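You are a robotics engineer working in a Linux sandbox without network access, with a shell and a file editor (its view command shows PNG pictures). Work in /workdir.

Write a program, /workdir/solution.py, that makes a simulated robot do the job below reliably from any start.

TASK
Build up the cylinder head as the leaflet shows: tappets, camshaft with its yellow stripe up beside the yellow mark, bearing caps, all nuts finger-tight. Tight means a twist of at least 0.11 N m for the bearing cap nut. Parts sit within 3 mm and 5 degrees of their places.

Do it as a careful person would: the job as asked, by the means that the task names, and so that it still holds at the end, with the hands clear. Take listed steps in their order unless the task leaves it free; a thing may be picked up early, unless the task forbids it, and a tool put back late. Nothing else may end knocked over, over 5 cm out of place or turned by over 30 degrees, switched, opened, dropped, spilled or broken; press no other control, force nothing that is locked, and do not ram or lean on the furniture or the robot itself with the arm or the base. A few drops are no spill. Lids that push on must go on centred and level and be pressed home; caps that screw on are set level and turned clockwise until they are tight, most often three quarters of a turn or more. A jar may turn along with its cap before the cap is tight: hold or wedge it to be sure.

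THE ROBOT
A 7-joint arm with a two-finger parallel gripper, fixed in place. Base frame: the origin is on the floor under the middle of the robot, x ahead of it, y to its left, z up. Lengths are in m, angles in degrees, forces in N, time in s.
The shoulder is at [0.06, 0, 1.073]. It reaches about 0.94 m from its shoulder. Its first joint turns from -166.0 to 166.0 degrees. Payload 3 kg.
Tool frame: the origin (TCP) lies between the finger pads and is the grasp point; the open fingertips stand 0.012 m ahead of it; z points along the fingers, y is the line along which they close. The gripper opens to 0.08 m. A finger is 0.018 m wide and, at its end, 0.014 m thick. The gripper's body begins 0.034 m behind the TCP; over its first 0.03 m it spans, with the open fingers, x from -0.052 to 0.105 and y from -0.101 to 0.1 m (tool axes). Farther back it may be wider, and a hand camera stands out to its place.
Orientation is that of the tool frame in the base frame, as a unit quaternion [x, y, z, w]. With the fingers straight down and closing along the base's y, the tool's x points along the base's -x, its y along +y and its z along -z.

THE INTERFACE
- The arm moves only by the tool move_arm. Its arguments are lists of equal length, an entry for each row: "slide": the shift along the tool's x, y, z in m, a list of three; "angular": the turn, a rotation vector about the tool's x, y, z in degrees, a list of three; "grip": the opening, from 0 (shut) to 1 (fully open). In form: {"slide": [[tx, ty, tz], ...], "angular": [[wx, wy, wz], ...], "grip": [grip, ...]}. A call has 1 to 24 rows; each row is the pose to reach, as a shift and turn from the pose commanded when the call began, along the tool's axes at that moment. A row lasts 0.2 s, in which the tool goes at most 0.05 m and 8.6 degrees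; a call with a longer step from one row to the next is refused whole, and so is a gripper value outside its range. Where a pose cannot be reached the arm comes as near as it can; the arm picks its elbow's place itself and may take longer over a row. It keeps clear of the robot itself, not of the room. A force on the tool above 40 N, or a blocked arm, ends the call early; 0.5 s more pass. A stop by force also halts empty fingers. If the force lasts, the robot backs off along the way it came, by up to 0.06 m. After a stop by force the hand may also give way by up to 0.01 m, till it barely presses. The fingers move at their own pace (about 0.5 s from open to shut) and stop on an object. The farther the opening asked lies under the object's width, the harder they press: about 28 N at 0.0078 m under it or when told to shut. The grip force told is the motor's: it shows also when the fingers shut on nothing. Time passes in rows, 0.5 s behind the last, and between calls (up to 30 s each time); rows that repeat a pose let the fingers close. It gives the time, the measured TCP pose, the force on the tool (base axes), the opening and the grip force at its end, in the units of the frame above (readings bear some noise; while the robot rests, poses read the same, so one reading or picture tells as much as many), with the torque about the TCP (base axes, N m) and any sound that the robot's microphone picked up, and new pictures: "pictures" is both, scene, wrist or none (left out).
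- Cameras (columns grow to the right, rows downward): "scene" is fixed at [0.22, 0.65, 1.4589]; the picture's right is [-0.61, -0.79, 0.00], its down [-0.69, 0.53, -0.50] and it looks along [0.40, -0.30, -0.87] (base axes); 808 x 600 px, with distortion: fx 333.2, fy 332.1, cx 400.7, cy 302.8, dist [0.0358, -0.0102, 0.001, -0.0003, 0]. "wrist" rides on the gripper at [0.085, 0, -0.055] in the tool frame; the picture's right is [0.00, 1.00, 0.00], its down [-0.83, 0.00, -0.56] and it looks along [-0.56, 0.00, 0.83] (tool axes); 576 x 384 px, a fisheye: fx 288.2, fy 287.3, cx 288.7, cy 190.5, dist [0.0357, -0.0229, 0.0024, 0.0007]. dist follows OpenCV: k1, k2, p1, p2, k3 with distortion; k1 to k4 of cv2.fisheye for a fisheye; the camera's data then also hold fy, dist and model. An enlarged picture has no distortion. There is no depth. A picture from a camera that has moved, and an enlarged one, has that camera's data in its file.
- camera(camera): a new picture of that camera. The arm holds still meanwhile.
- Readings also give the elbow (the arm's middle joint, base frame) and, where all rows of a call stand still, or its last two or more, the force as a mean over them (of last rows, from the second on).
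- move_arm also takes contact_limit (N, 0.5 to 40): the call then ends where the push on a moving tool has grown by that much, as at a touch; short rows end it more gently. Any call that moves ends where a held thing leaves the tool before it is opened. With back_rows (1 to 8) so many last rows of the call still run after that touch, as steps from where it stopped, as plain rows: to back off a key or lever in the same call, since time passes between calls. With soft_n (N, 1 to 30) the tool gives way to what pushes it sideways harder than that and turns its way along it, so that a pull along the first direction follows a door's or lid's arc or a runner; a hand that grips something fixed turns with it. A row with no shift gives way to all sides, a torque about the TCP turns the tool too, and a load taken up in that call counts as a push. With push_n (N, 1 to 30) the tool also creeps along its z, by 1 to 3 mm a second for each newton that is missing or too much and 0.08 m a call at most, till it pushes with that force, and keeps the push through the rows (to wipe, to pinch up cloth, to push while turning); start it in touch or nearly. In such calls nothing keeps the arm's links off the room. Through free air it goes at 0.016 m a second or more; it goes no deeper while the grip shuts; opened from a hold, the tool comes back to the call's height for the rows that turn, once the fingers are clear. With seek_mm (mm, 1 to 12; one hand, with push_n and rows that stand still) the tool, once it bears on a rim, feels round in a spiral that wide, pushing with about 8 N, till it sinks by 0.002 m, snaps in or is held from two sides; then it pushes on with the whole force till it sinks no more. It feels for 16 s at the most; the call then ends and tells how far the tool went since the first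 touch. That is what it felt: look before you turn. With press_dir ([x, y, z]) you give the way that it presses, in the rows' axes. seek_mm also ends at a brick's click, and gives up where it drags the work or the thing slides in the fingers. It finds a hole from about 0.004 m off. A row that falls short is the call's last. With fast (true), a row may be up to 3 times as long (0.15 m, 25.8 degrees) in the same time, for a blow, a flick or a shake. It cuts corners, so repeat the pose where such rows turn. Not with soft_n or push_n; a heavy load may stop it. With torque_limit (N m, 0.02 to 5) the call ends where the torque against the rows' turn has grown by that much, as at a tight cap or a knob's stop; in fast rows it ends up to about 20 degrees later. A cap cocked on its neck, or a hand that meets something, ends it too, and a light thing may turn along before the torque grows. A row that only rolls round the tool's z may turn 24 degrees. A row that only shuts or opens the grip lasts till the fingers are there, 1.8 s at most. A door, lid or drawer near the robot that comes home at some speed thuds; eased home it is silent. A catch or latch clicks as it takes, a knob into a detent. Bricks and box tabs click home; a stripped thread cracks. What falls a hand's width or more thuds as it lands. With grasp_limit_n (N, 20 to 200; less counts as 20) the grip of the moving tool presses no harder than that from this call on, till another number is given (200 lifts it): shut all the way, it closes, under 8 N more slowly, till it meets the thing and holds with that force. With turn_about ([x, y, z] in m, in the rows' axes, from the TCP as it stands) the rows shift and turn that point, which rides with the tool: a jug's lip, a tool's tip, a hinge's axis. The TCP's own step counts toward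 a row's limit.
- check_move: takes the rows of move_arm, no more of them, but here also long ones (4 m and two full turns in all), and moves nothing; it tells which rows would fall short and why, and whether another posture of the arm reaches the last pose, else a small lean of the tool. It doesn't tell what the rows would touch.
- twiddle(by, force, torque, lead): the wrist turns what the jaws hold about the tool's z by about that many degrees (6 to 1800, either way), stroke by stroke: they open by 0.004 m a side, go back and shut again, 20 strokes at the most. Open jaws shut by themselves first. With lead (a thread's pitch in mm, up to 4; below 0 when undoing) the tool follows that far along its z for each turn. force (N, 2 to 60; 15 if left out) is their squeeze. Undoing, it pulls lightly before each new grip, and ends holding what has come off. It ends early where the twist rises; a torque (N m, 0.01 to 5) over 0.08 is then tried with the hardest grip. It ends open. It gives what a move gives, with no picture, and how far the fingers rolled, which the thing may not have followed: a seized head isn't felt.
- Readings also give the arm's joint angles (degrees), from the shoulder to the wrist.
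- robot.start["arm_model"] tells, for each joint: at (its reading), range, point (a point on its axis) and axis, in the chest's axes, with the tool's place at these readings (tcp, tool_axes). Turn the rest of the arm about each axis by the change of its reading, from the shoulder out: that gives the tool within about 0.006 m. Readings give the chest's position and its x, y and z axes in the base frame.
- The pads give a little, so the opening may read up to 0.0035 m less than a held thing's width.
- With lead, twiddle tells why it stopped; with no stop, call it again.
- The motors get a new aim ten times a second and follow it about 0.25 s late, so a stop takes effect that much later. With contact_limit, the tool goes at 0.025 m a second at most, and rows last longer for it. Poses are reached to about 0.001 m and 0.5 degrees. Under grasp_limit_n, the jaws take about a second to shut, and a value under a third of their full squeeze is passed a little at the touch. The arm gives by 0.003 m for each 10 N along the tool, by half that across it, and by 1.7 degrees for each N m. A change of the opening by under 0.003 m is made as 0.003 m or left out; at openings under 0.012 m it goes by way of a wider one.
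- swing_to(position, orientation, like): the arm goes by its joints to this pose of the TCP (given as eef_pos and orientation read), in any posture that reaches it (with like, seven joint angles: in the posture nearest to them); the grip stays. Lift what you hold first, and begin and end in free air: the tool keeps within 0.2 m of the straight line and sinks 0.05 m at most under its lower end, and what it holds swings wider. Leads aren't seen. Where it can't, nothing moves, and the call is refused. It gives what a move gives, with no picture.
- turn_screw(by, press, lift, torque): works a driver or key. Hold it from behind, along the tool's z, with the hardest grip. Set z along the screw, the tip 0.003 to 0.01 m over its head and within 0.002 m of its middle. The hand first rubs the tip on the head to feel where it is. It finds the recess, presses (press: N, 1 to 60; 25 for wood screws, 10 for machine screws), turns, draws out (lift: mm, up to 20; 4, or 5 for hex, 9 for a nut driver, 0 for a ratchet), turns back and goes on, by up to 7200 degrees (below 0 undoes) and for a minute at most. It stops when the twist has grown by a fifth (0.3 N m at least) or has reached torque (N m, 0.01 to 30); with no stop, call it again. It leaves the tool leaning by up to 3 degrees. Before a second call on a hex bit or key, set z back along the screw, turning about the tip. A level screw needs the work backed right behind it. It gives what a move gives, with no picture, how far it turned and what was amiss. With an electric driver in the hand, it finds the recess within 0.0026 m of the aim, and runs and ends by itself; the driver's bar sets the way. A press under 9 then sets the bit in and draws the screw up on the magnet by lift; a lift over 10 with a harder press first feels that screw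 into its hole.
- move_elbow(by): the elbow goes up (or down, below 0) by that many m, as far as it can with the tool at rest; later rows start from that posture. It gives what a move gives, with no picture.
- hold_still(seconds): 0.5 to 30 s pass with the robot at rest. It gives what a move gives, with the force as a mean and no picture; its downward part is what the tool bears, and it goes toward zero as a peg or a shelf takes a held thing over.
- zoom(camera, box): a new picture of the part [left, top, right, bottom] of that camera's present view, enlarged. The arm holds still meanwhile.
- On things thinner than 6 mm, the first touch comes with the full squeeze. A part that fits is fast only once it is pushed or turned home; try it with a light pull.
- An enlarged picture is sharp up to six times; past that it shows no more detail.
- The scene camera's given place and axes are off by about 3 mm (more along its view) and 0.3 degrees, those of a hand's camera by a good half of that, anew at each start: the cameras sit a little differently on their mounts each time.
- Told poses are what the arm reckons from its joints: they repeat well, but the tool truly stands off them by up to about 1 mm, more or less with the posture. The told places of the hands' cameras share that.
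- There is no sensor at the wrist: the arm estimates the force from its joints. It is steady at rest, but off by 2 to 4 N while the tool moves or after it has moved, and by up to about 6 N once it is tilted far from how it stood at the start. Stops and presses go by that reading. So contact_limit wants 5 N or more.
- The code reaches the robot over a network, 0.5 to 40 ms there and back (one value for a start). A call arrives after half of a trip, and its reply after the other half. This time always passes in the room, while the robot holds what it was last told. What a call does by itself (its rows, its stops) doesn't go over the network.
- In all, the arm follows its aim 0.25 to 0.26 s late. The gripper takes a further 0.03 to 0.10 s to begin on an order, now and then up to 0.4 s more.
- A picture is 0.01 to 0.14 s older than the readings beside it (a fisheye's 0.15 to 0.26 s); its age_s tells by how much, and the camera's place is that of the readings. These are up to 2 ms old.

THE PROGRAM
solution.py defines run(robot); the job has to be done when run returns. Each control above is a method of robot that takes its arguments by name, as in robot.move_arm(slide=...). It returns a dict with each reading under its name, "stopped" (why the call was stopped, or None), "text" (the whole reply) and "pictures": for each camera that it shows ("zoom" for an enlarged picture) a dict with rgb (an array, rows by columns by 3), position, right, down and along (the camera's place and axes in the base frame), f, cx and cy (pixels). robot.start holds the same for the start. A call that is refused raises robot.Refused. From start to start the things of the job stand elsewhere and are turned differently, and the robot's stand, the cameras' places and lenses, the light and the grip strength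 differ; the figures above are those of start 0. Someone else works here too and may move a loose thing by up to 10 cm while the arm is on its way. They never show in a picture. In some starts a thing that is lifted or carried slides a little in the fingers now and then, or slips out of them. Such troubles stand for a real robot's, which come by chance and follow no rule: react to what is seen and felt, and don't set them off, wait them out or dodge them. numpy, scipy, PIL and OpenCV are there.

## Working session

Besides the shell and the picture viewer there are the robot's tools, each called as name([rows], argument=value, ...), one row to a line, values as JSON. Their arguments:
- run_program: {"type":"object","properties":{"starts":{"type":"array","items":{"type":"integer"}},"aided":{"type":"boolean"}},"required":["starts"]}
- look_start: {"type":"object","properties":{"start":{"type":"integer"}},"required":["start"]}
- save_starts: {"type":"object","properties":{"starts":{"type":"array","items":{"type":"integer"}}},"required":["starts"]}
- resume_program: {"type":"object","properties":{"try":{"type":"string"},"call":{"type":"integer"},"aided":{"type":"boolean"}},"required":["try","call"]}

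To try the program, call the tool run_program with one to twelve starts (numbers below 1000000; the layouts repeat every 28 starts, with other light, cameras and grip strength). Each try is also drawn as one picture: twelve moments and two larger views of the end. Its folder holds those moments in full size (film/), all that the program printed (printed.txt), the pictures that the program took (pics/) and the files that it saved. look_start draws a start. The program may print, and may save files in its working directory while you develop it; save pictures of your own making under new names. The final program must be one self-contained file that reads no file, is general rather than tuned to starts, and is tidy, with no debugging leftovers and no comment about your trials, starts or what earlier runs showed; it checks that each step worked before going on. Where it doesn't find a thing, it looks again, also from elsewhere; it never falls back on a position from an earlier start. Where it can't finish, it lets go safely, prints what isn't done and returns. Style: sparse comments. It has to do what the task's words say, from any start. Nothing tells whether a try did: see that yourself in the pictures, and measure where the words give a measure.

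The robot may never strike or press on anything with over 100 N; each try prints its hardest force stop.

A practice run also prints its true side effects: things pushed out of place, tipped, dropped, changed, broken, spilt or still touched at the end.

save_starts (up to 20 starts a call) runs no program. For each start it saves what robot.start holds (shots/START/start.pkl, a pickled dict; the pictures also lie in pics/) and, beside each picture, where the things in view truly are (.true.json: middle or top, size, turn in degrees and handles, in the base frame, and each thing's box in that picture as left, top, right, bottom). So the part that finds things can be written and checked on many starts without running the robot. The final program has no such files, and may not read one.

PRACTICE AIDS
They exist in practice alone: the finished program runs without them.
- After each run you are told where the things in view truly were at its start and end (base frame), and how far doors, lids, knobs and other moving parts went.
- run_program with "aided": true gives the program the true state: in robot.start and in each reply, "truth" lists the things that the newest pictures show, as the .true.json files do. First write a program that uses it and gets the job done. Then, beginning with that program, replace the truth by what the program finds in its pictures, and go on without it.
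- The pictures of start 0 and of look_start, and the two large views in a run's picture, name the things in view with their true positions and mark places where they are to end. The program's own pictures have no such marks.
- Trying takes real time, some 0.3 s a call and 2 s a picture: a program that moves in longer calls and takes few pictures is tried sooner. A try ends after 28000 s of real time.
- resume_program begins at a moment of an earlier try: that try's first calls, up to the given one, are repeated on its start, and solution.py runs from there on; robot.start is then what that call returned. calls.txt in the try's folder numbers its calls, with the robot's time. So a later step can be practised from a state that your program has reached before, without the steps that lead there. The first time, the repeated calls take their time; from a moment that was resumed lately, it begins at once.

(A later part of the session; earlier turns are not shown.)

```bash
cd /workdir && wc -l src/* && cat src/f_job.py
```

```text
  288 src/a_base.py
  158 src/b_shapes.py
  208 src/c_vision.py
  160 src/d_parts.py
  270 src/e_bench.py
  403 src/f_job.py
  133 src/z_dev.py
 1620 total
class Job:
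    def __init__(self, robot):
        self.arm = Arm(robot)
        self.bench = Bench(self.arm)
        self.hold = self.rest = None
        self.missed = []
        self.dropped = set()

    def seat(self, x, y, z):
        """A place on the head, facing the way that suits the wrist."""
        head = self.bench.head
        places = [Frame(head.at(x, y, z), head.R).turned(a) for a in (0, 180)]
        return min(places, key=lambda f: abs(wrap(f.yaw - azimuth(f.p) - 70)))

    def choose(self, parts, hand=None):
        """The handiest way to take one of the parts, keeping near the hand's pose if that is given."""
        bench = self.bench

        def cost(grasp):
            tool = grasp.tool
            return ((not grasp.final) * (100 + 2.5 * grasp.askew) + abs(grasp.tilt) + grasp.skew + abs(grasp.shift) / 2
                    + (abs(twist(tool) - twist(hand)) / 4 if hand else abs(twist(tool) - 90) / 20)
                    + 20 * apart(tool.p, SHOULDER) + 1500 * max(0, stretch(tool) - 0.7) - 1000 * bench.on_head(grasp.part)
                    + sum(15 + 80 * (abs(wrap(f.yaw - tool.yaw, 180)) < 25) for f in self.missed if apart(f.p, tool.p) < 0.015))

        best = (np.inf, None)
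        for price, grasp in sorted([(cost(g), g) for p in parts for g in grasps(p) if reachable(g.tool)], key=lambda o: o[0]):
            if price >= best[0]:
                break
            room = bench.room(grasp.tool, grasp.opening, grasp.part)
            price += 3 * max(0, 14 - room / MM) + 400 * (room < 0.002)
            if room > -0.003 and price < best[0] and bench.room(grasp.poised, grasp.opening, grasp.part) > 0.002:
                best = (price, grasp)
        return best[1]

    def take(self, kind):
        """Picks up a part of this kind so that it can be fitted, putting it right on the bench first if need be."""
        arm, bench = self.arm, self.bench
        for attempt in range(20):
            grasp = self.choose([p for p in bench.loose if p.kind is kind])
            if grasp is None:
                self.look_for(kind)
                continue
            part, hover, arm.opening = grasp.part, grasp.tool.raised(HOVER), grasp.opening
            bench.travel(hover)
            if not bench.examine(part):
                self.missed.append(grasp.tool)
                bench.inspect(part.frame.p, [kind], 60 * (attempt % 3))
                continue
            grasp = self.choose([part], hover)
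            if grasp and abs(twist(grasp.tool) - twist(hover)) < 35 and angle_between(grasp.tool.R[:, 2], hover.R[:, 2]) < 25:
                self.close_on(grasp)
                if grasp.final and self.right_way_up():
                    return
                self.dropped |= {kind} if grasp.askew > 15 else set()
                self.set_down()
        raise Unfinished(f'no {kind.name} could be taken')

    def close_on(self, grasp):
        arm, part = self.arm, grasp.part
        arm.opening = grasp.opening
        self.missed.append(grasp.tool)
        arm.go(grasp.poised)
        if arm.touch(grasp.tool, step=0.004) > 0.005:
            raise Mishap(f'the fingers met something above a {part.kind.name}')
        if not arm.grip(0) or not -3.5 * MM < arm.width - grasp.width < (3.5 if part.kind is NUT else 1.5) * MM:
            arm.grip(grasp.opening)
            raise Mishap(f'the fingers missed a {part.kind.name}')
        self.missed.pop()
        self.lift(part, grasp.closed.turned(30 * (grasp.final and part.kind is NUT and arm.width > 13.5 * MM)))

    def lift(self, part, frame):
        """Takes over a part that the fingers have closed on."""
        self.hold = self.arm.pose.inv @ frame
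        self.hold.p[1] = 0
        # Of the part's equal poses, the one that faces the way of the tool.
        self.hold.R = min((self.hold.R @ rot('z', a) for a in range(0, 360, part.kind.turn)), key=lambda R: R[0, 0])
        self.bench.loose.remove(part)
        self.arm.held, part.frame = part, frame
        self.arm.go(self.arm.aim.raised(0.03), 0.015)

    def check_hold(self):
        """Sees how the part sits in the fingers by now."""
        arm, kind = self.arm, self.arm.held.kind
        expected = arm.pose @ self.hold
        view = arm.look(expected.p, kind.size + 0.008)
        fits = [fit(kind.shape, expected.raised(-dz * MM), [view], (1, 1, 3, 0, 2, 0), (2, 1.2, 0.7, 0.5), arm.pose.R)
                for dz in (0, 3, 6)]
        frame, share = max(fits, key=lambda f: f[1])
        if np.linalg.norm(frame.R - expected.R) < 0.06:
            frame, share = fit(kind.shape, Frame(frame.p, expected.R), [view], (1, 1, 1, 0, 0, 0), (0.7, 0.5), arm.pose.R)
        if share > 0.4:
            self.hold = arm.pose.inv @ frame
            self.hold.p[1] = 0
        return view

    def right_way_up(self):
        """Checks the top of a held tappet that may have tumbled."""
        kind = self.arm.held.kind
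        if kind in TAPPETS and kind in self.dropped:
            view = self.check_hold()
            if shows_recess(kind, self.arm.pose @ self.hold, view):
                self.hold = self.hold.flipped()
                return False
        return True

    def tool_for(self, place):
        return place @ self.hold.inv

    def set_down(self):
        """Puts the held part on a free spot of the bench, turned as near to upright as the wrist allows."""
        arm, bench, part = self.arm, self.bench, self.arm.held
        if part.kind is SHAFT:
            return self.lay_shaft(part.frame)
        opening = min(0.08, arm.width + 0.012)
        tilt = part.kind.righted(self.hold.R[:, 2], arm.pose.R[2], part.kind is CAP and arm.width < 0.06)[0]

        def lowest(spot, turn):
            """The pose in which the part rests on the spot, or as near above it as the hand's body allows."""
            R = down(azimuth(spot) + turn, tilt)
            tool = Frame(spot - R @ self.hold.p, R).raised(part.kind.depth(Frame(spot, R @ self.hold.R)))
            return tool.raised(max(0, bench.level + 0.007 - tool.world(BODY)[:, 2].min()))

        for spot, turn in itertools.product(bench.free_spots(arm.pose.p)[:40], (twist(arm.aim), 170, 90, 0)):
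            if stretch(lowest(spot, turn)) < 0.69 and bench.room(lowest(spot, turn).raised(0.009), opening) > 0.015:
                break
        else:
            raise Unfinished(f'no free spot to put down a {part.kind.name}')
        bench.travel(lowest(spot, turn).raised(0.025))
        self.check_hold()
        arm.go(lowest(spot, turn).raised(0.008))
        arm.touch(lowest(spot, turn).raised(-0.002), 5)
        arm.release(opening)
        place = Frame(spot, arm.pose.R @ self.hold.R)
        part.frame = place.raised(part.kind.depth(place))
        bench.loose.append(part)
        arm.go(arm.aim.raised(HOVER))

    def look_for(self, kind):
        bench = self.bench
        self.dropped.add(kind)
        bench.loose, bench.mistaken = [p for p in bench.loose if p.kind is not kind], []
        self.arm.opening = 0.08
        bench.views = bench.sweep([azimuth(bench.head.p) + a for a in range(-68, 69, 27)])
        bench.search(kind, toppled=True)

    def lower(self, seat, entry, inside, end):
        """Brings the held part down over its seat; the heights are counted from the seat."""
        arm = self.arm
        self.bench.travel(self.tool_for(seat).raised(entry + 0.014))
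        self.check_hold()
        arm.go(self.tool_for(seat).raised(entry + 0.004))
        kind = arm.held.kind
        limit, step = {NUT: (6, 0.001), CAP: (10, 0.004)}.get(kind, (10, 0.002))
        if end + arm.touch(self.tool_for(seat).raised(end), limit, step) > inside:
            if arm.seek() and kind is NUT:
                inside = entry + 0.002
        now = (arm.pose @ self.hold).p
        if now[2] - seat.p[2] > inside or apart(now, seat.p) > 0.0045:
            raise Mishap(f'a {kind.name} did not enter its place')

    def sight(self, kind, seat, heights):
        """Where a part is that was left at its seat, or None."""
        arm, bench = self.arm, self.bench
        view = arm.look(seat.p + UP * np.mean(heights) * MM, kind.size + 0.012)
        screens = [(HEAD, bench.head)] + [(CAMSHAFT, p.frame) for p in bench.fitted if p.kind is SHAFT]
        yaws = range(0, 60, 10) if kind is NUT else [0]
        guesses = [seat.raised(h * MM).turned(a) for h in heights for a in yaws]
        sigma = (0.5, 0.5, 2, 1, 1, 10 if kind is NUT else 0.5)
        fits = [fit(kind.shape, f, [view], sigma, (1.5, 0.8, 0.5), screens=screens)
                for _, f in scan(kind.shape, guesses, view, 0.0007, 0.0007, screens)[:3]]
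        frame, share = max(fits, key=lambda f: f[1])
        return frame if share > 0.4 else None

    def confirm(self, kind, seat, entry):
        """Notes the part as fitted if it sits home, else as loose again."""
        frame = self.sight(kind, seat, np.arange(-2, entry / MM + 3, 1.0))
        if frame and frame.p[2] - seat.p[2] < (0.005 if kind.turn == 10 else 0.0025):
            self.bench.fitted.append(Part(kind, frame))
            return
        if frame:
            self.bench.loose.append(Part(kind, frame))
        raise Mishap(f'a {kind.name} did not go home')

    def fit_tappet(self, kind, x):
        arm, seat = self.arm, self.seat(x, 0, -4.5)
        self.take(kind)
        self.lower(seat, 0.0175, 0.013, 0.009)
        arm.release(kind.least + 0.012)
        arm.go(arm.aim.raised(HOVER - 0.005))
        self.confirm(kind, seat, 0.0175)

    def fit_cap(self, x):
        arm, seat = self.arm, self.seat(x, 0, 34.5)
        self.take(CAP)
        self.lower(seat, 0.03, 0.004, -0.0015)
        arm.release(0.08)
        arm.go(arm.aim.raised(HOVER))
        self.confirm(CAP, seat, 0.03)

    def shaft_move(self, part, seat):
        """The pose and opening to take the camshaft, and its place in the seat, as near to stripe up as the hand allows."""
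        roll = np.degrees(np.arctan2(part.frame.R[2, 1], part.frame.R[2, 2]))
        # It balances on a lobe; where that lobe's nose would be in the way, the bare shaft beside it is taken.
        x, opening = (-31, 0.042) if abs(roll) < 45 else (-50, 0.033)

        def poses(frame, yaw):
            found = []
            for lean in range(-34, 35):
                R = rot('z', frame.yaw) @ rot('x', lean) @ down(yaw)
                tool = Frame(frame.at(x, 0, 0) - 0.005 * R[:, 2], R)
                room = self.bench.room(tool, opening, part)
                if room > 0.001:
                    cramped = max(0, 10 - room / MM) + 300 * max(0, 0.32 - stretch(tool))
                    found.append((abs(lean) / 10 + abs(twist(tool) - 50) / 50 + cramped, lean, tool))
            return found

        moves = [(a[0] + b[0] + 2 * abs(roll + b[1] - a[1]), a[2], roll + b[1] - a[1])
                 for yaw in (0, 180) for ends in [poses(seat, yaw)] for a in poses(part.frame, yaw) for b in ends]
        if moves:
            _, start, left = min(moves, key=lambda m: m[0])
            return start, opening, Frame(seat.p, seat.R @ rot('x', left))

    def shaft_rescue(self, part, rest):
        """The same for a camshaft fallen close beside the head: pinched lengthwise over two lobes, it goes back on its rest."""
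        frame, turn = part.frame, wrap(rest.yaw - part.frame.yaw)
        for R in (down(frame.yaw + yaw, tilt) for tilt in range(0, -21, -4) for yaw in (90, 270)):
            start = Frame(frame.p - 0.021 * R[:, 2], R)
            if self.bench.room(start, 0.08, part) > 0.001 and apart(frame.p, rest.p) < 0.15 and abs(turn) < 45:
                return start, 0.08, Frame(rest.p, frame.turned(turn).R)
        raise Unfinished('the camshaft lies where the hand cannot take it')

    def fit_shaft(self):
        arm, bench = self.arm, self.bench
        seat = Frame(bench.head.at(0, 0, 24), bench.head.R)
        for _ in range(8):
            part = bench.locate_shaft(seat)
            frame, self.rest = part.frame, self.rest or part.frame
            home = all(np.linalg.norm(frame.at(x, 0, 0) - seat.at(x, 0, 0)) < 0.0028 for x in (-100, 100))
            if home and frame.tilt < 2:
                bench.loose.remove(part)
                bench.fitted.append(part)
                return
            start, opening, place = self.shaft_move(part, seat) or self.shaft_rescue(part, self.rest)
            arm.opening = opening
            bench.travel(start.raised(HOVER))
            view = arm.look(frame.at(-31, 0, 0), 0.07)
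            seen, share = fit(CAMSHAFT, frame, [view], (2, 2, 0.5, 0, 0, 1), axes=rot('z', frame.yaw), screens=[(HEAD, bench.head)])
            if share < 0.45:
                continue
            start = seen @ frame.inv @ start
            arm.go(start.raised(0.025))
            if arm.touch(start, step=0.004) > 0.004:
                raise Mishap('the fingers met something above the camshaft')
            arm.grip(0)
            if not 0.005 < opening - arm.width < 0.016:
                arm.grip(opening)
                raise Mishap('the fingers missed the camshaft')
            self.lift(part, seen)
            self.lay_shaft(place)
        raise Mishap('the camshaft does not lie home with its stripe up')

    def lay_shaft(self, place):
        arm, part = self.arm, self.arm.held
        if arm.width > 0.06:
            arm.go(self.tool_for(place).raised(0.025), 0.02)
        elif apart(place.p, (arm.pose @ self.hold).p) > 0.004:
            self.bench.travel(self.tool_for(place).raised(HOVER))
        self.check_shaft_hold()
        arm.go(self.tool_for(place).raised(0.018))
        arm.go(self.tool_for(place).raised(0.016))
        arm.touch(self.tool_for(place).raised(-0.004), 8)
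        arm.release(min(0.08, arm.width + 0.012))
        part.frame = place
        self.bench.loose.append(part)
        arm.go(arm.aim.raised(HOVER), 0.02)

    def check_shaft_hold(self):
        arm = self.arm
        expected, view = arm.pose @ self.hold, arm.look()
        fits = [fit(CAMSHAFT, Frame(expected.p + arm.pose.R[:, 2] * dz * MM, expected.R), [view], (1.5, 0.5, 3, 0, 3, 0.5),
                    axes=arm.pose.R) for dz in (0, 3)]
        frame, share = max(fits, key=lambda f: f[1])
        if share > 0.4:
            self.hold = arm.pose.inv @ frame

    def fit_nut(self, stud):
        """Sets a nut on the stud if it has none and runs it down tight; returns how far its flats turned."""
        arm, seat = self.arm, self.seat(*stud, 49.5)
        if not any(part.kind is NUT and apart(part.frame.p, seat.p) < 0.01 for part in self.bench.fitted):
            self.take(NUT)
            self.lower(seat, 0.0105, 0.0083, 0.004)
            arm.release(0.023)
            self.bench.fitted.append(Part(NUT, seat))
        before = self.find_nut(seat)
        self.screw(seat, before)
        after = self.find_nut(seat)
        if after.p[2] - seat.p[2] > 0.003:
            raise Mishap('a nut sticks above its seat')
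        return abs(wrap(after.yaw - before.yaw, 60))

    def find_nut(self, seat):
        arm, bench = self.arm, self.bench
        arm.opening = 0.023
        for turn in (twist(arm.aim), 30, 120):
            hover = Frame(seat.p + UP * 0.052, down(azimuth(seat.p) + turn))
            (arm.go if apart(arm.aim.p, seat.p) < 0.01 else bench.travel)(hover)
            frame = self.sight(NUT, seat, np.arange(-2, 13, 1.0))
            if frame:
                return frame
        bench.fitted = [part for part in bench.fitted if part.kind is not NUT or apart(part.frame.p, seat.p) > 0.01]
        self.dropped.add(NUT)
        raise Mishap('a nut is not on its stud')

    def retighten(self):
        """A cap settles under its second nut and leaves the first slack, so all are gone round till none gives."""
        firm = 0
        for stud in STUDS * 4:
            firm = firm + 1 if self.fit_nut(stud) < 3 else 1
            if firm == len(STUDS):
                return
        raise Unfinished('the nuts keep giving')

    def screw(self, seat, nut):
        """Runs a nut down stroke by stroke, till the shut fingers ride up on its corners."""
        arm, yaw, height = self.arm, nut.yaw, nut.p[2] - seat.p[2]
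        facing = azimuth(seat.p)

        def tool(yaw, height):
            return Frame(seat.p + UP * (max(height, 0) + 0.0108), down(yaw))

        for stroke in range(16):
            yaw = facing + 160 + wrap(yaw - facing - 160, 60)
            if stroke == 0:
                arm.go(tool(yaw, height + 0.012))
                arm.touch(tool(yaw, height))
            else:
                arm.spin(tool(yaw, height))
            arm.grip(0)
            flats = arm.width
            for turn in [220] if height > 0.0022 else [22] * 10:
                yaw, height = yaw - turn, height - PITCH * turn / 360
                arm.spin(tool(yaw, height))
                if arm.width > flats + 0.0005:
                    arm.grip(0.023)
                    return
                flats = min(flats, arm.width)
            arm.grip(0.023)
        raise Mishap('a nut does not get tight')

    def insist(self, name, step, *args):
        for _ in range(6):
            try:
                return step(*args)
            except Mishap as mishap:
                print(f'{name}: {mishap}')
                with contextlib.suppress(Mishap):
                    self.recover(mishap)
        raise Unfinished(f'{name} failed repeatedly')

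    def recover(self, mishap):
        """Frees the hand and takes a new look at the place of the mishap."""
        arm, where = self.arm, self.arm.pose.p
        fallen = {mishap.kind} - {SHAFT} if isinstance(mishap, Slipped) else set()
        self.dropped |= fallen
        arm.follow(arm.leg(arm.aim, arm.aim.raised(HOVER)))
        if arm.held:
            self.set_down()
        elif self.bench.bare:
            arm.opening = 0.08
            self.bench.inspect(where, fallen)

    def withdraw(self):
        """Leaves nothing in the fingers and the hand clear of the work."""
        arm = self.arm
        with contextlib.suppress(Mishap, Unfinished, arm.robot.Refused):
            if arm.held:
                self.set_down()
        with contextlib.suppress(Mishap, arm.robot.Refused):
            if arm.held:
                arm.touch(Frame(np.r_[arm.aim.p[:2], self.bench.level], arm.aim.R), step=0.004)
            if arm.opening < arm.width + 0.004:
                arm.release(min(0.08, arm.width + 0.012))
            arm.follow(arm.leg(arm.aim, arm.aim.raised(max(0, self.bench.level + 0.25 - arm.aim.p[2]))))

    def run(self):
        steps = [('finding the head', self.bench.find_head), ('finding the parts', self.bench.survey)]
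        steps += [(f'{kind.name} {i}', self.fit_tappet, kind, x) for kind in TAPPETS for i, x in enumerate(BORES[kind.name], 1)]
        steps += [('camshaft', self.fit_shaft)]
        steps += [(f'bearing cap {i}', self.fit_cap, x) for i, x in enumerate(SADDLES, 1)]
        steps += [(f'nut {i}', self.fit_nut, stud) for i, stud in enumerate(STUDS, 1)]
        steps += [('going round the nuts', self.retighten)]
        try:
            while steps:
                self.insist(*steps[0])
                steps.pop(0)
        except (Unfinished, self.arm.robot.Refused) as trouble:
            print(f'Stopped: {trouble}. Not done: {", ".join(step[0] for step in steps)}.')
        self.withdraw()


def run(robot):
    Job(robot).run()
```

```bash
cd /workdir && cat src/a_base.py && cat mk.py
```

```text
"""Builds up the cylinder head: tappets, camshaft, bearing caps and nuts."""
import contextlib
import functools
import itertools

import cv2
import numpy as np
from scipy.ndimage import gaussian_filter1d
from scipy.spatial.transform import Rotation

MM = 0.001
UP = np.array([0.0, 0.0, 1.0])
SHOULDER = np.array([0.06, 0.0, 1.073])


class Mishap(Exception):
    """A step went wrong and may be tried again."""


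class Slipped(Mishap):
    def __init__(self, kind):
        super().__init__(f'a {kind.name} slipped out of the fingers')
        self.kind = kind


class Unfinished(Exception):
    pass


def rot(axis, degrees):
    return cv2.Rodrigues(np.eye(3)['xyz'.index(axis)] * np.radians(degrees))[0]


def unit(v):
    v = np.asarray(v, float)
    return v / (np.linalg.norm(v, axis=-1, keepdims=True) + 1e-12)


def angle_between(a, b):
    return np.degrees(np.arccos(np.clip(a @ b, -1, 1)))


def turn_onto(a, b):
    """The shortest turn that takes one direction to another."""
    return cv2.Rodrigues(unit(np.cross(a, b)) * np.radians(angle_between(a, b)))[0]


def wrap(angle, period=360.0):
    return (angle + period / 2) % period - period / 2


def heading(v):
    return np.degrees(np.arctan2(v[1], v[0]))


def azimuth(p):
    return heading(p - SHOULDER)


def apart(a, b):
    return np.linalg.norm((np.asarray(a) - b)[..., :2], axis=-1)


def polar(angle, radius, z):
    return np.r_[SHOULDER[:2], z] + rot('z', angle)[:, 0] * radius


def down(yaw, tilt=0.0, lean=0.0):
    """Fingers down, the camera behind them as seen along yaw; tilt raises the camera's side."""
    return rot('z', yaw) @ np.diag([-1.0, 1.0, -1.0]) @ rot('y', tilt) @ rot('x', lean)


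def twist(tool):
    """The tool's yaw against the way from the shoulder, within the range of the last joint."""
    return 47 + wrap(heading([tool.R[1, 1], -tool.R[0, 1]]) - azimuth(tool.p) - 47)


def stretch(tool):
    """How far the wrist is from the shoulder."""
    v = tool.local(SHOULDER) + 0.2067 * UP
    return np.hypot(v[2], np.hypot(v[0], v[1]) - 0.088)


def reachable(tool):
    return 0.235 < stretch(tool) < 0.714 and apart(tool.p, SHOULDER) > 0.3 and -98 < twist(tool) < 202


class Frame:
    def __init__(self, p, R):
        self.p, self.R = np.array(p, float), np.array(R, float)

    def at(self, *x):
        return self.world(np.array(x, float) * MM)

    def world(self, x):
        return x @ self.R.T + self.p

    def local(self, x):
        return (x - self.p) @ self.R

    def moved(self, step):
        """Shifted (m) and turned (rad) along its own axes."""
        return Frame(self.world(step[:3]), self.R @ Rotation.from_rotvec(step[3:]).as_matrix())

    def raised(self, height):
        return Frame(self.p + UP * height, self.R)

    def turned(self, degrees):
        return Frame(self.p, rot('z', degrees) @ self.R)

    def flipped(self):
        return Frame(self.p, self.R @ rot('x', 180))

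    def __matmul__(self, other):
        return Frame(self.world(other.p), self.R @ other.R)

    @property
    def inv(self):
        return Frame(-self.p @ self.R, self.R.T)

    @property
    def yaw(self):
        return heading(self.R[:, 0])

    @property
    def tilt(self):
        return angle_between(self.R[:, 2], UP)


class View:
    """A picture with its camera, corrected by the arm's calibration; screens hide parts of it."""

    def __init__(self, picture, arm=None, screens=()):
        self.picture = picture
        self.rgb = (picture['rgb'] * (arm.white if arm else 1)).astype(np.float32)
        self.screens = list(screens)
        self.f = np.array([picture['f'], picture.get('fy', picture['f'])])
        self.centre = np.array([picture['cx'], picture['cy']])
        self.fisheye = picture['dist'] if picture.get('model') == 'fisheye' else None
        u, _, v = np.linalg.svd(np.array([picture['right'], picture['down'], picture['along']]).T)
        self.told = Frame(picture['position'], u @ v)
        self.eye = self.told.moved(arm.mount) if arm else self.told

    def project(self, x, eye=None):
        c = (eye or self.eye).local(x)
        if self.fisheye is None:
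            return c[..., :2] / np.maximum(c[..., 2:], 1e-6) * self.f + self.centre
        r = np.linalg.norm(c[..., :2], axis=-1, keepdims=True) + 1e-12
        t = np.arctan2(r, c[..., 2:])
        bend = 1 + sum(k * t ** (2 * i + 2) for i, k in enumerate(self.fisheye))
        return c[..., :2] / r * t * bend * self.f + self.centre

    def inside(self, uv):
        return ((uv > 1) & (uv < np.array(self.rgb.shape[1::-1]) - 2)).all(-1)

    def sample(self, x):
        uv = self.project(x).astype(np.float32)
        seen = self.inside(uv)
        for shape, place in self.screens:
            seen[seen] = ~shape.hides(place.local(x[seen]), place.local(self.eye.p))
        return cv2.remap(self.rgb, uv[..., 0], uv[..., 1], cv2.INTER_LINEAR), seen


class Arm:
    def __init__(self, robot):
        self.robot = robot
        self.reply = robot.start
        self.aim = self.pose
        self.opening = min(0.08, self.reply['width'])
        self.held = None
        self.mount = np.zeros(6)
        self.white = np.ones(3)
        self.lens = robot.camera(camera='wrist')['pictures']['wrist']
        self.camera = self.pose.inv @ View(self.lens).told

    @property
    def pose(self):
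        return Frame(self.reply['eef_pos'], Rotation.from_quat(self.reply['orientation']).as_matrix())

    @property
    def width(self):
        return self.reply['width']

    def follow(self, path, **options):
        """Runs through the poses; tells whether the last one was reached."""
        for i in range(0, len(path), 24):
            rows = [self.aim.inv @ f for f in path[i:i + 24]]
            self.reply = self.robot.move_arm(
                slide=[r.p.tolist() for r in rows],
                angular=[Rotation.from_matrix(r.R).as_rotvec(degrees=True).tolist() for r in rows],
                grip=[self.opening / 0.08] * len(rows), **options)
            short = self.reply['stopped'] or 'out of reach' in self.reply['text']
            self.aim = self.pose if short or 'push_n' in options else path[i:i + 24][-1]
            if self.held and (self.width < self.held.kind.least - 3 * MM or 'left the' in str(self.reply['stopped'])):
                lost, self.held = self.held, None
                raise Slipped(lost.kind)
            if short:
                return False
        return True

    @staticmethod
    def leg(a, b, step=0.04, swing=False):
        """Poses from a to b, straight or (swing) round the shoulder."""
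        yaws = [azimuth(f.p) + twist(f) for f in (a, b)]
        level = rot('z', -yaws[0]) @ a.R
        tip = Rotation.from_matrix(level.T @ rot('z', -yaws[1]) @ b.R).as_rotvec()
        ends = np.array([[azimuth(f.p), apart(f.p, SHOULDER), f.p[2]] for f in (a, b)])
        arc = np.radians(abs(ends[1, 0] - ends[0, 0])) * ends[:, 1].max()
        length = np.hypot(arc, np.linalg.norm(ends[1, 1:] - ends[0, 1:])) if swing else np.linalg.norm(b.p - a.p)
        turn = np.hypot(yaws[1] - yaws[0], np.degrees(np.linalg.norm(tip)))
        n = int(max(1, np.ceil(length / step), np.ceil(turn / max(4, 200 * step))))
        return [Frame(polar(*(ends[0] + (ends[1] - ends[0]) * t)) if swing else a.p + (b.p - a.p) * t,
                      rot('z', yaws[0] + (yaws[1] - yaws[0]) * t) @ level @ Rotation.from_rotvec(tip * t).as_matrix())
                for t in np.arange(1, n + 1) / n]

    def route(self, goal, height):
        """Up to the height, across and down."""
        over = [Frame(np.r_[f.p[:2], max(f.p[2], height)], f.R) for f in (self.aim, goal)]
        path = self.leg(self.aim, over[0]) + self.leg(*over, swing=True) + self.leg(over[1], goal)
        path = [Frame(f.p + unit(SHOULDER - f.p) * max(0, stretch(f) - 0.714), f.R) for f in path]
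        return [f for a, b in zip([self.aim] + path, path) for f in self.leg(a, b, 0.042)]

    def glide(self, path):
        """Moves through free air and settles."""
        if not self.follow(path + path[-1:] * 2):
            raise Mishap('the arm was stopped on its way')
        # Sag and drift are taken into the aim, so that the next move ends where it should.
        drift = self.aim.inv @ self.pose
        self.aim = self.aim.moved(0.6 * np.r_[drift.p, Rotation.from_matrix(drift.R).as_rotvec()])

    def go(self, goal, step=0.04):
        self.glide(self.leg(self.aim, goal, step))

    def unwind(self):
        """Brings the elbow back up after a pose close to the base has swung it aside."""
        if abs(self.reply['joint angles'][2]) < 50 or self.held:
            return
        angle = azimuth(self.aim.p)
        high = Frame(polar(angle, 0.45, SHOULDER[2] + 0.03), down(angle + 90))
        self.follow(self.route(Frame(high.p, self.aim.R), high.p[2]))
        with contextlib.suppress(self.robot.Refused):
            self.reply = self.robot.swing_to(position=high.p.tolist(), orientation=Rotation.from_matrix(high.R).as_quat().tolist(),
                                             like=[angle, -20, 0, 130, 0, 70, -80])
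        self.aim = self.pose

    def spin(self, goal):
        """Rolls the wrist to the goal, in the long rows that a plain roll allows."""
        start, turn = self.aim, twist(goal) - twist(self.aim)
        n = int(abs(turn) / 23) + 1
        path = [start.moved(np.r_[0, 0, 0, 0, 0, -np.radians(turn) * t]) for t in np.arange(1, n + 1) / n]
        self.follow([Frame(start.p + (goal.p - start.p) * (i + 1) / n, f.R) for i, f in enumerate(path)] + [goal])

    def touch(self, goal, limit=6.0, step=0.002):
        """Moves slowly till the goal or a touch; returns how far above the goal it ended."""
        self.follow(self.leg(self.aim, goal, step) + [goal], contact_limit=limit)
        return self.pose.p[2] - goal.p[2]

    def feel(self, goal):
        """Rests the fingertips on what lies on the way down to the goal; returns their height."""
        self.touch(goal, 5)
        self.follow([self.aim] * 6, push_n=5)
        return self.pose.at(0, 0, 12)[2]

    def seek(self, force=8.0, span=3.0):
        """Feels round for an opening; tells whether one was found."""
        return not self.follow([self.aim] * 3, push_n=force, seek_mm=span, press_dir=(-UP @ self.aim.R).tolist())

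    def grip(self, opening):
        self.opening = opening
        return self.follow([self.aim] * 3)

    def release(self, opening):
        self.held = None
        self.grip(opening)

    def look(self, target=None, half=0.0):
        """A wrist picture, enlarged round the target if one is given."""
        if target is None:
            picture = self.robot.camera(camera='wrist')['pictures']['wrist']
        else:
            wide, eye = View(self.lens), self.pose @ self.camera
            h = np.clip(wide.f[0] * np.arctan2(half, np.linalg.norm(target - eye.p)), 44, 190)
            u, v = np.clip(wide.project(target, eye), h, np.array([575, 383]) - h)
            box = [int(u - h), int(v - h), int(u + h), int(v + h)]
            picture = self.robot.zoom(camera='wrist', box=box)['pictures']['zoom']
        # The camera's place is taken from the tool's, so that what is seen agrees with how the arm moves.
        picture = dict(picture, position=self.pose.world(self.camera.p))
        return View(picture, self, [(finger_shape(self.width), self.pose)])
import sys
from dl import build
a=sys.argv[1:]
extra=''
if 'final' not in a:
    extra=open('/workdir/src/z_dev.py').read()
    if a and a[0][0].isdigit():
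        extra+=f"RESUME = ({a[0]!r}, {a[1]})\n"; a=a[2:]
    extra+=''.join(open(f).read() for f in a)
open('/workdir/solution.py','w').write(build(extra))
import py_compile; py_compile.compile('/workdir/solution.py',doraise=True)
```

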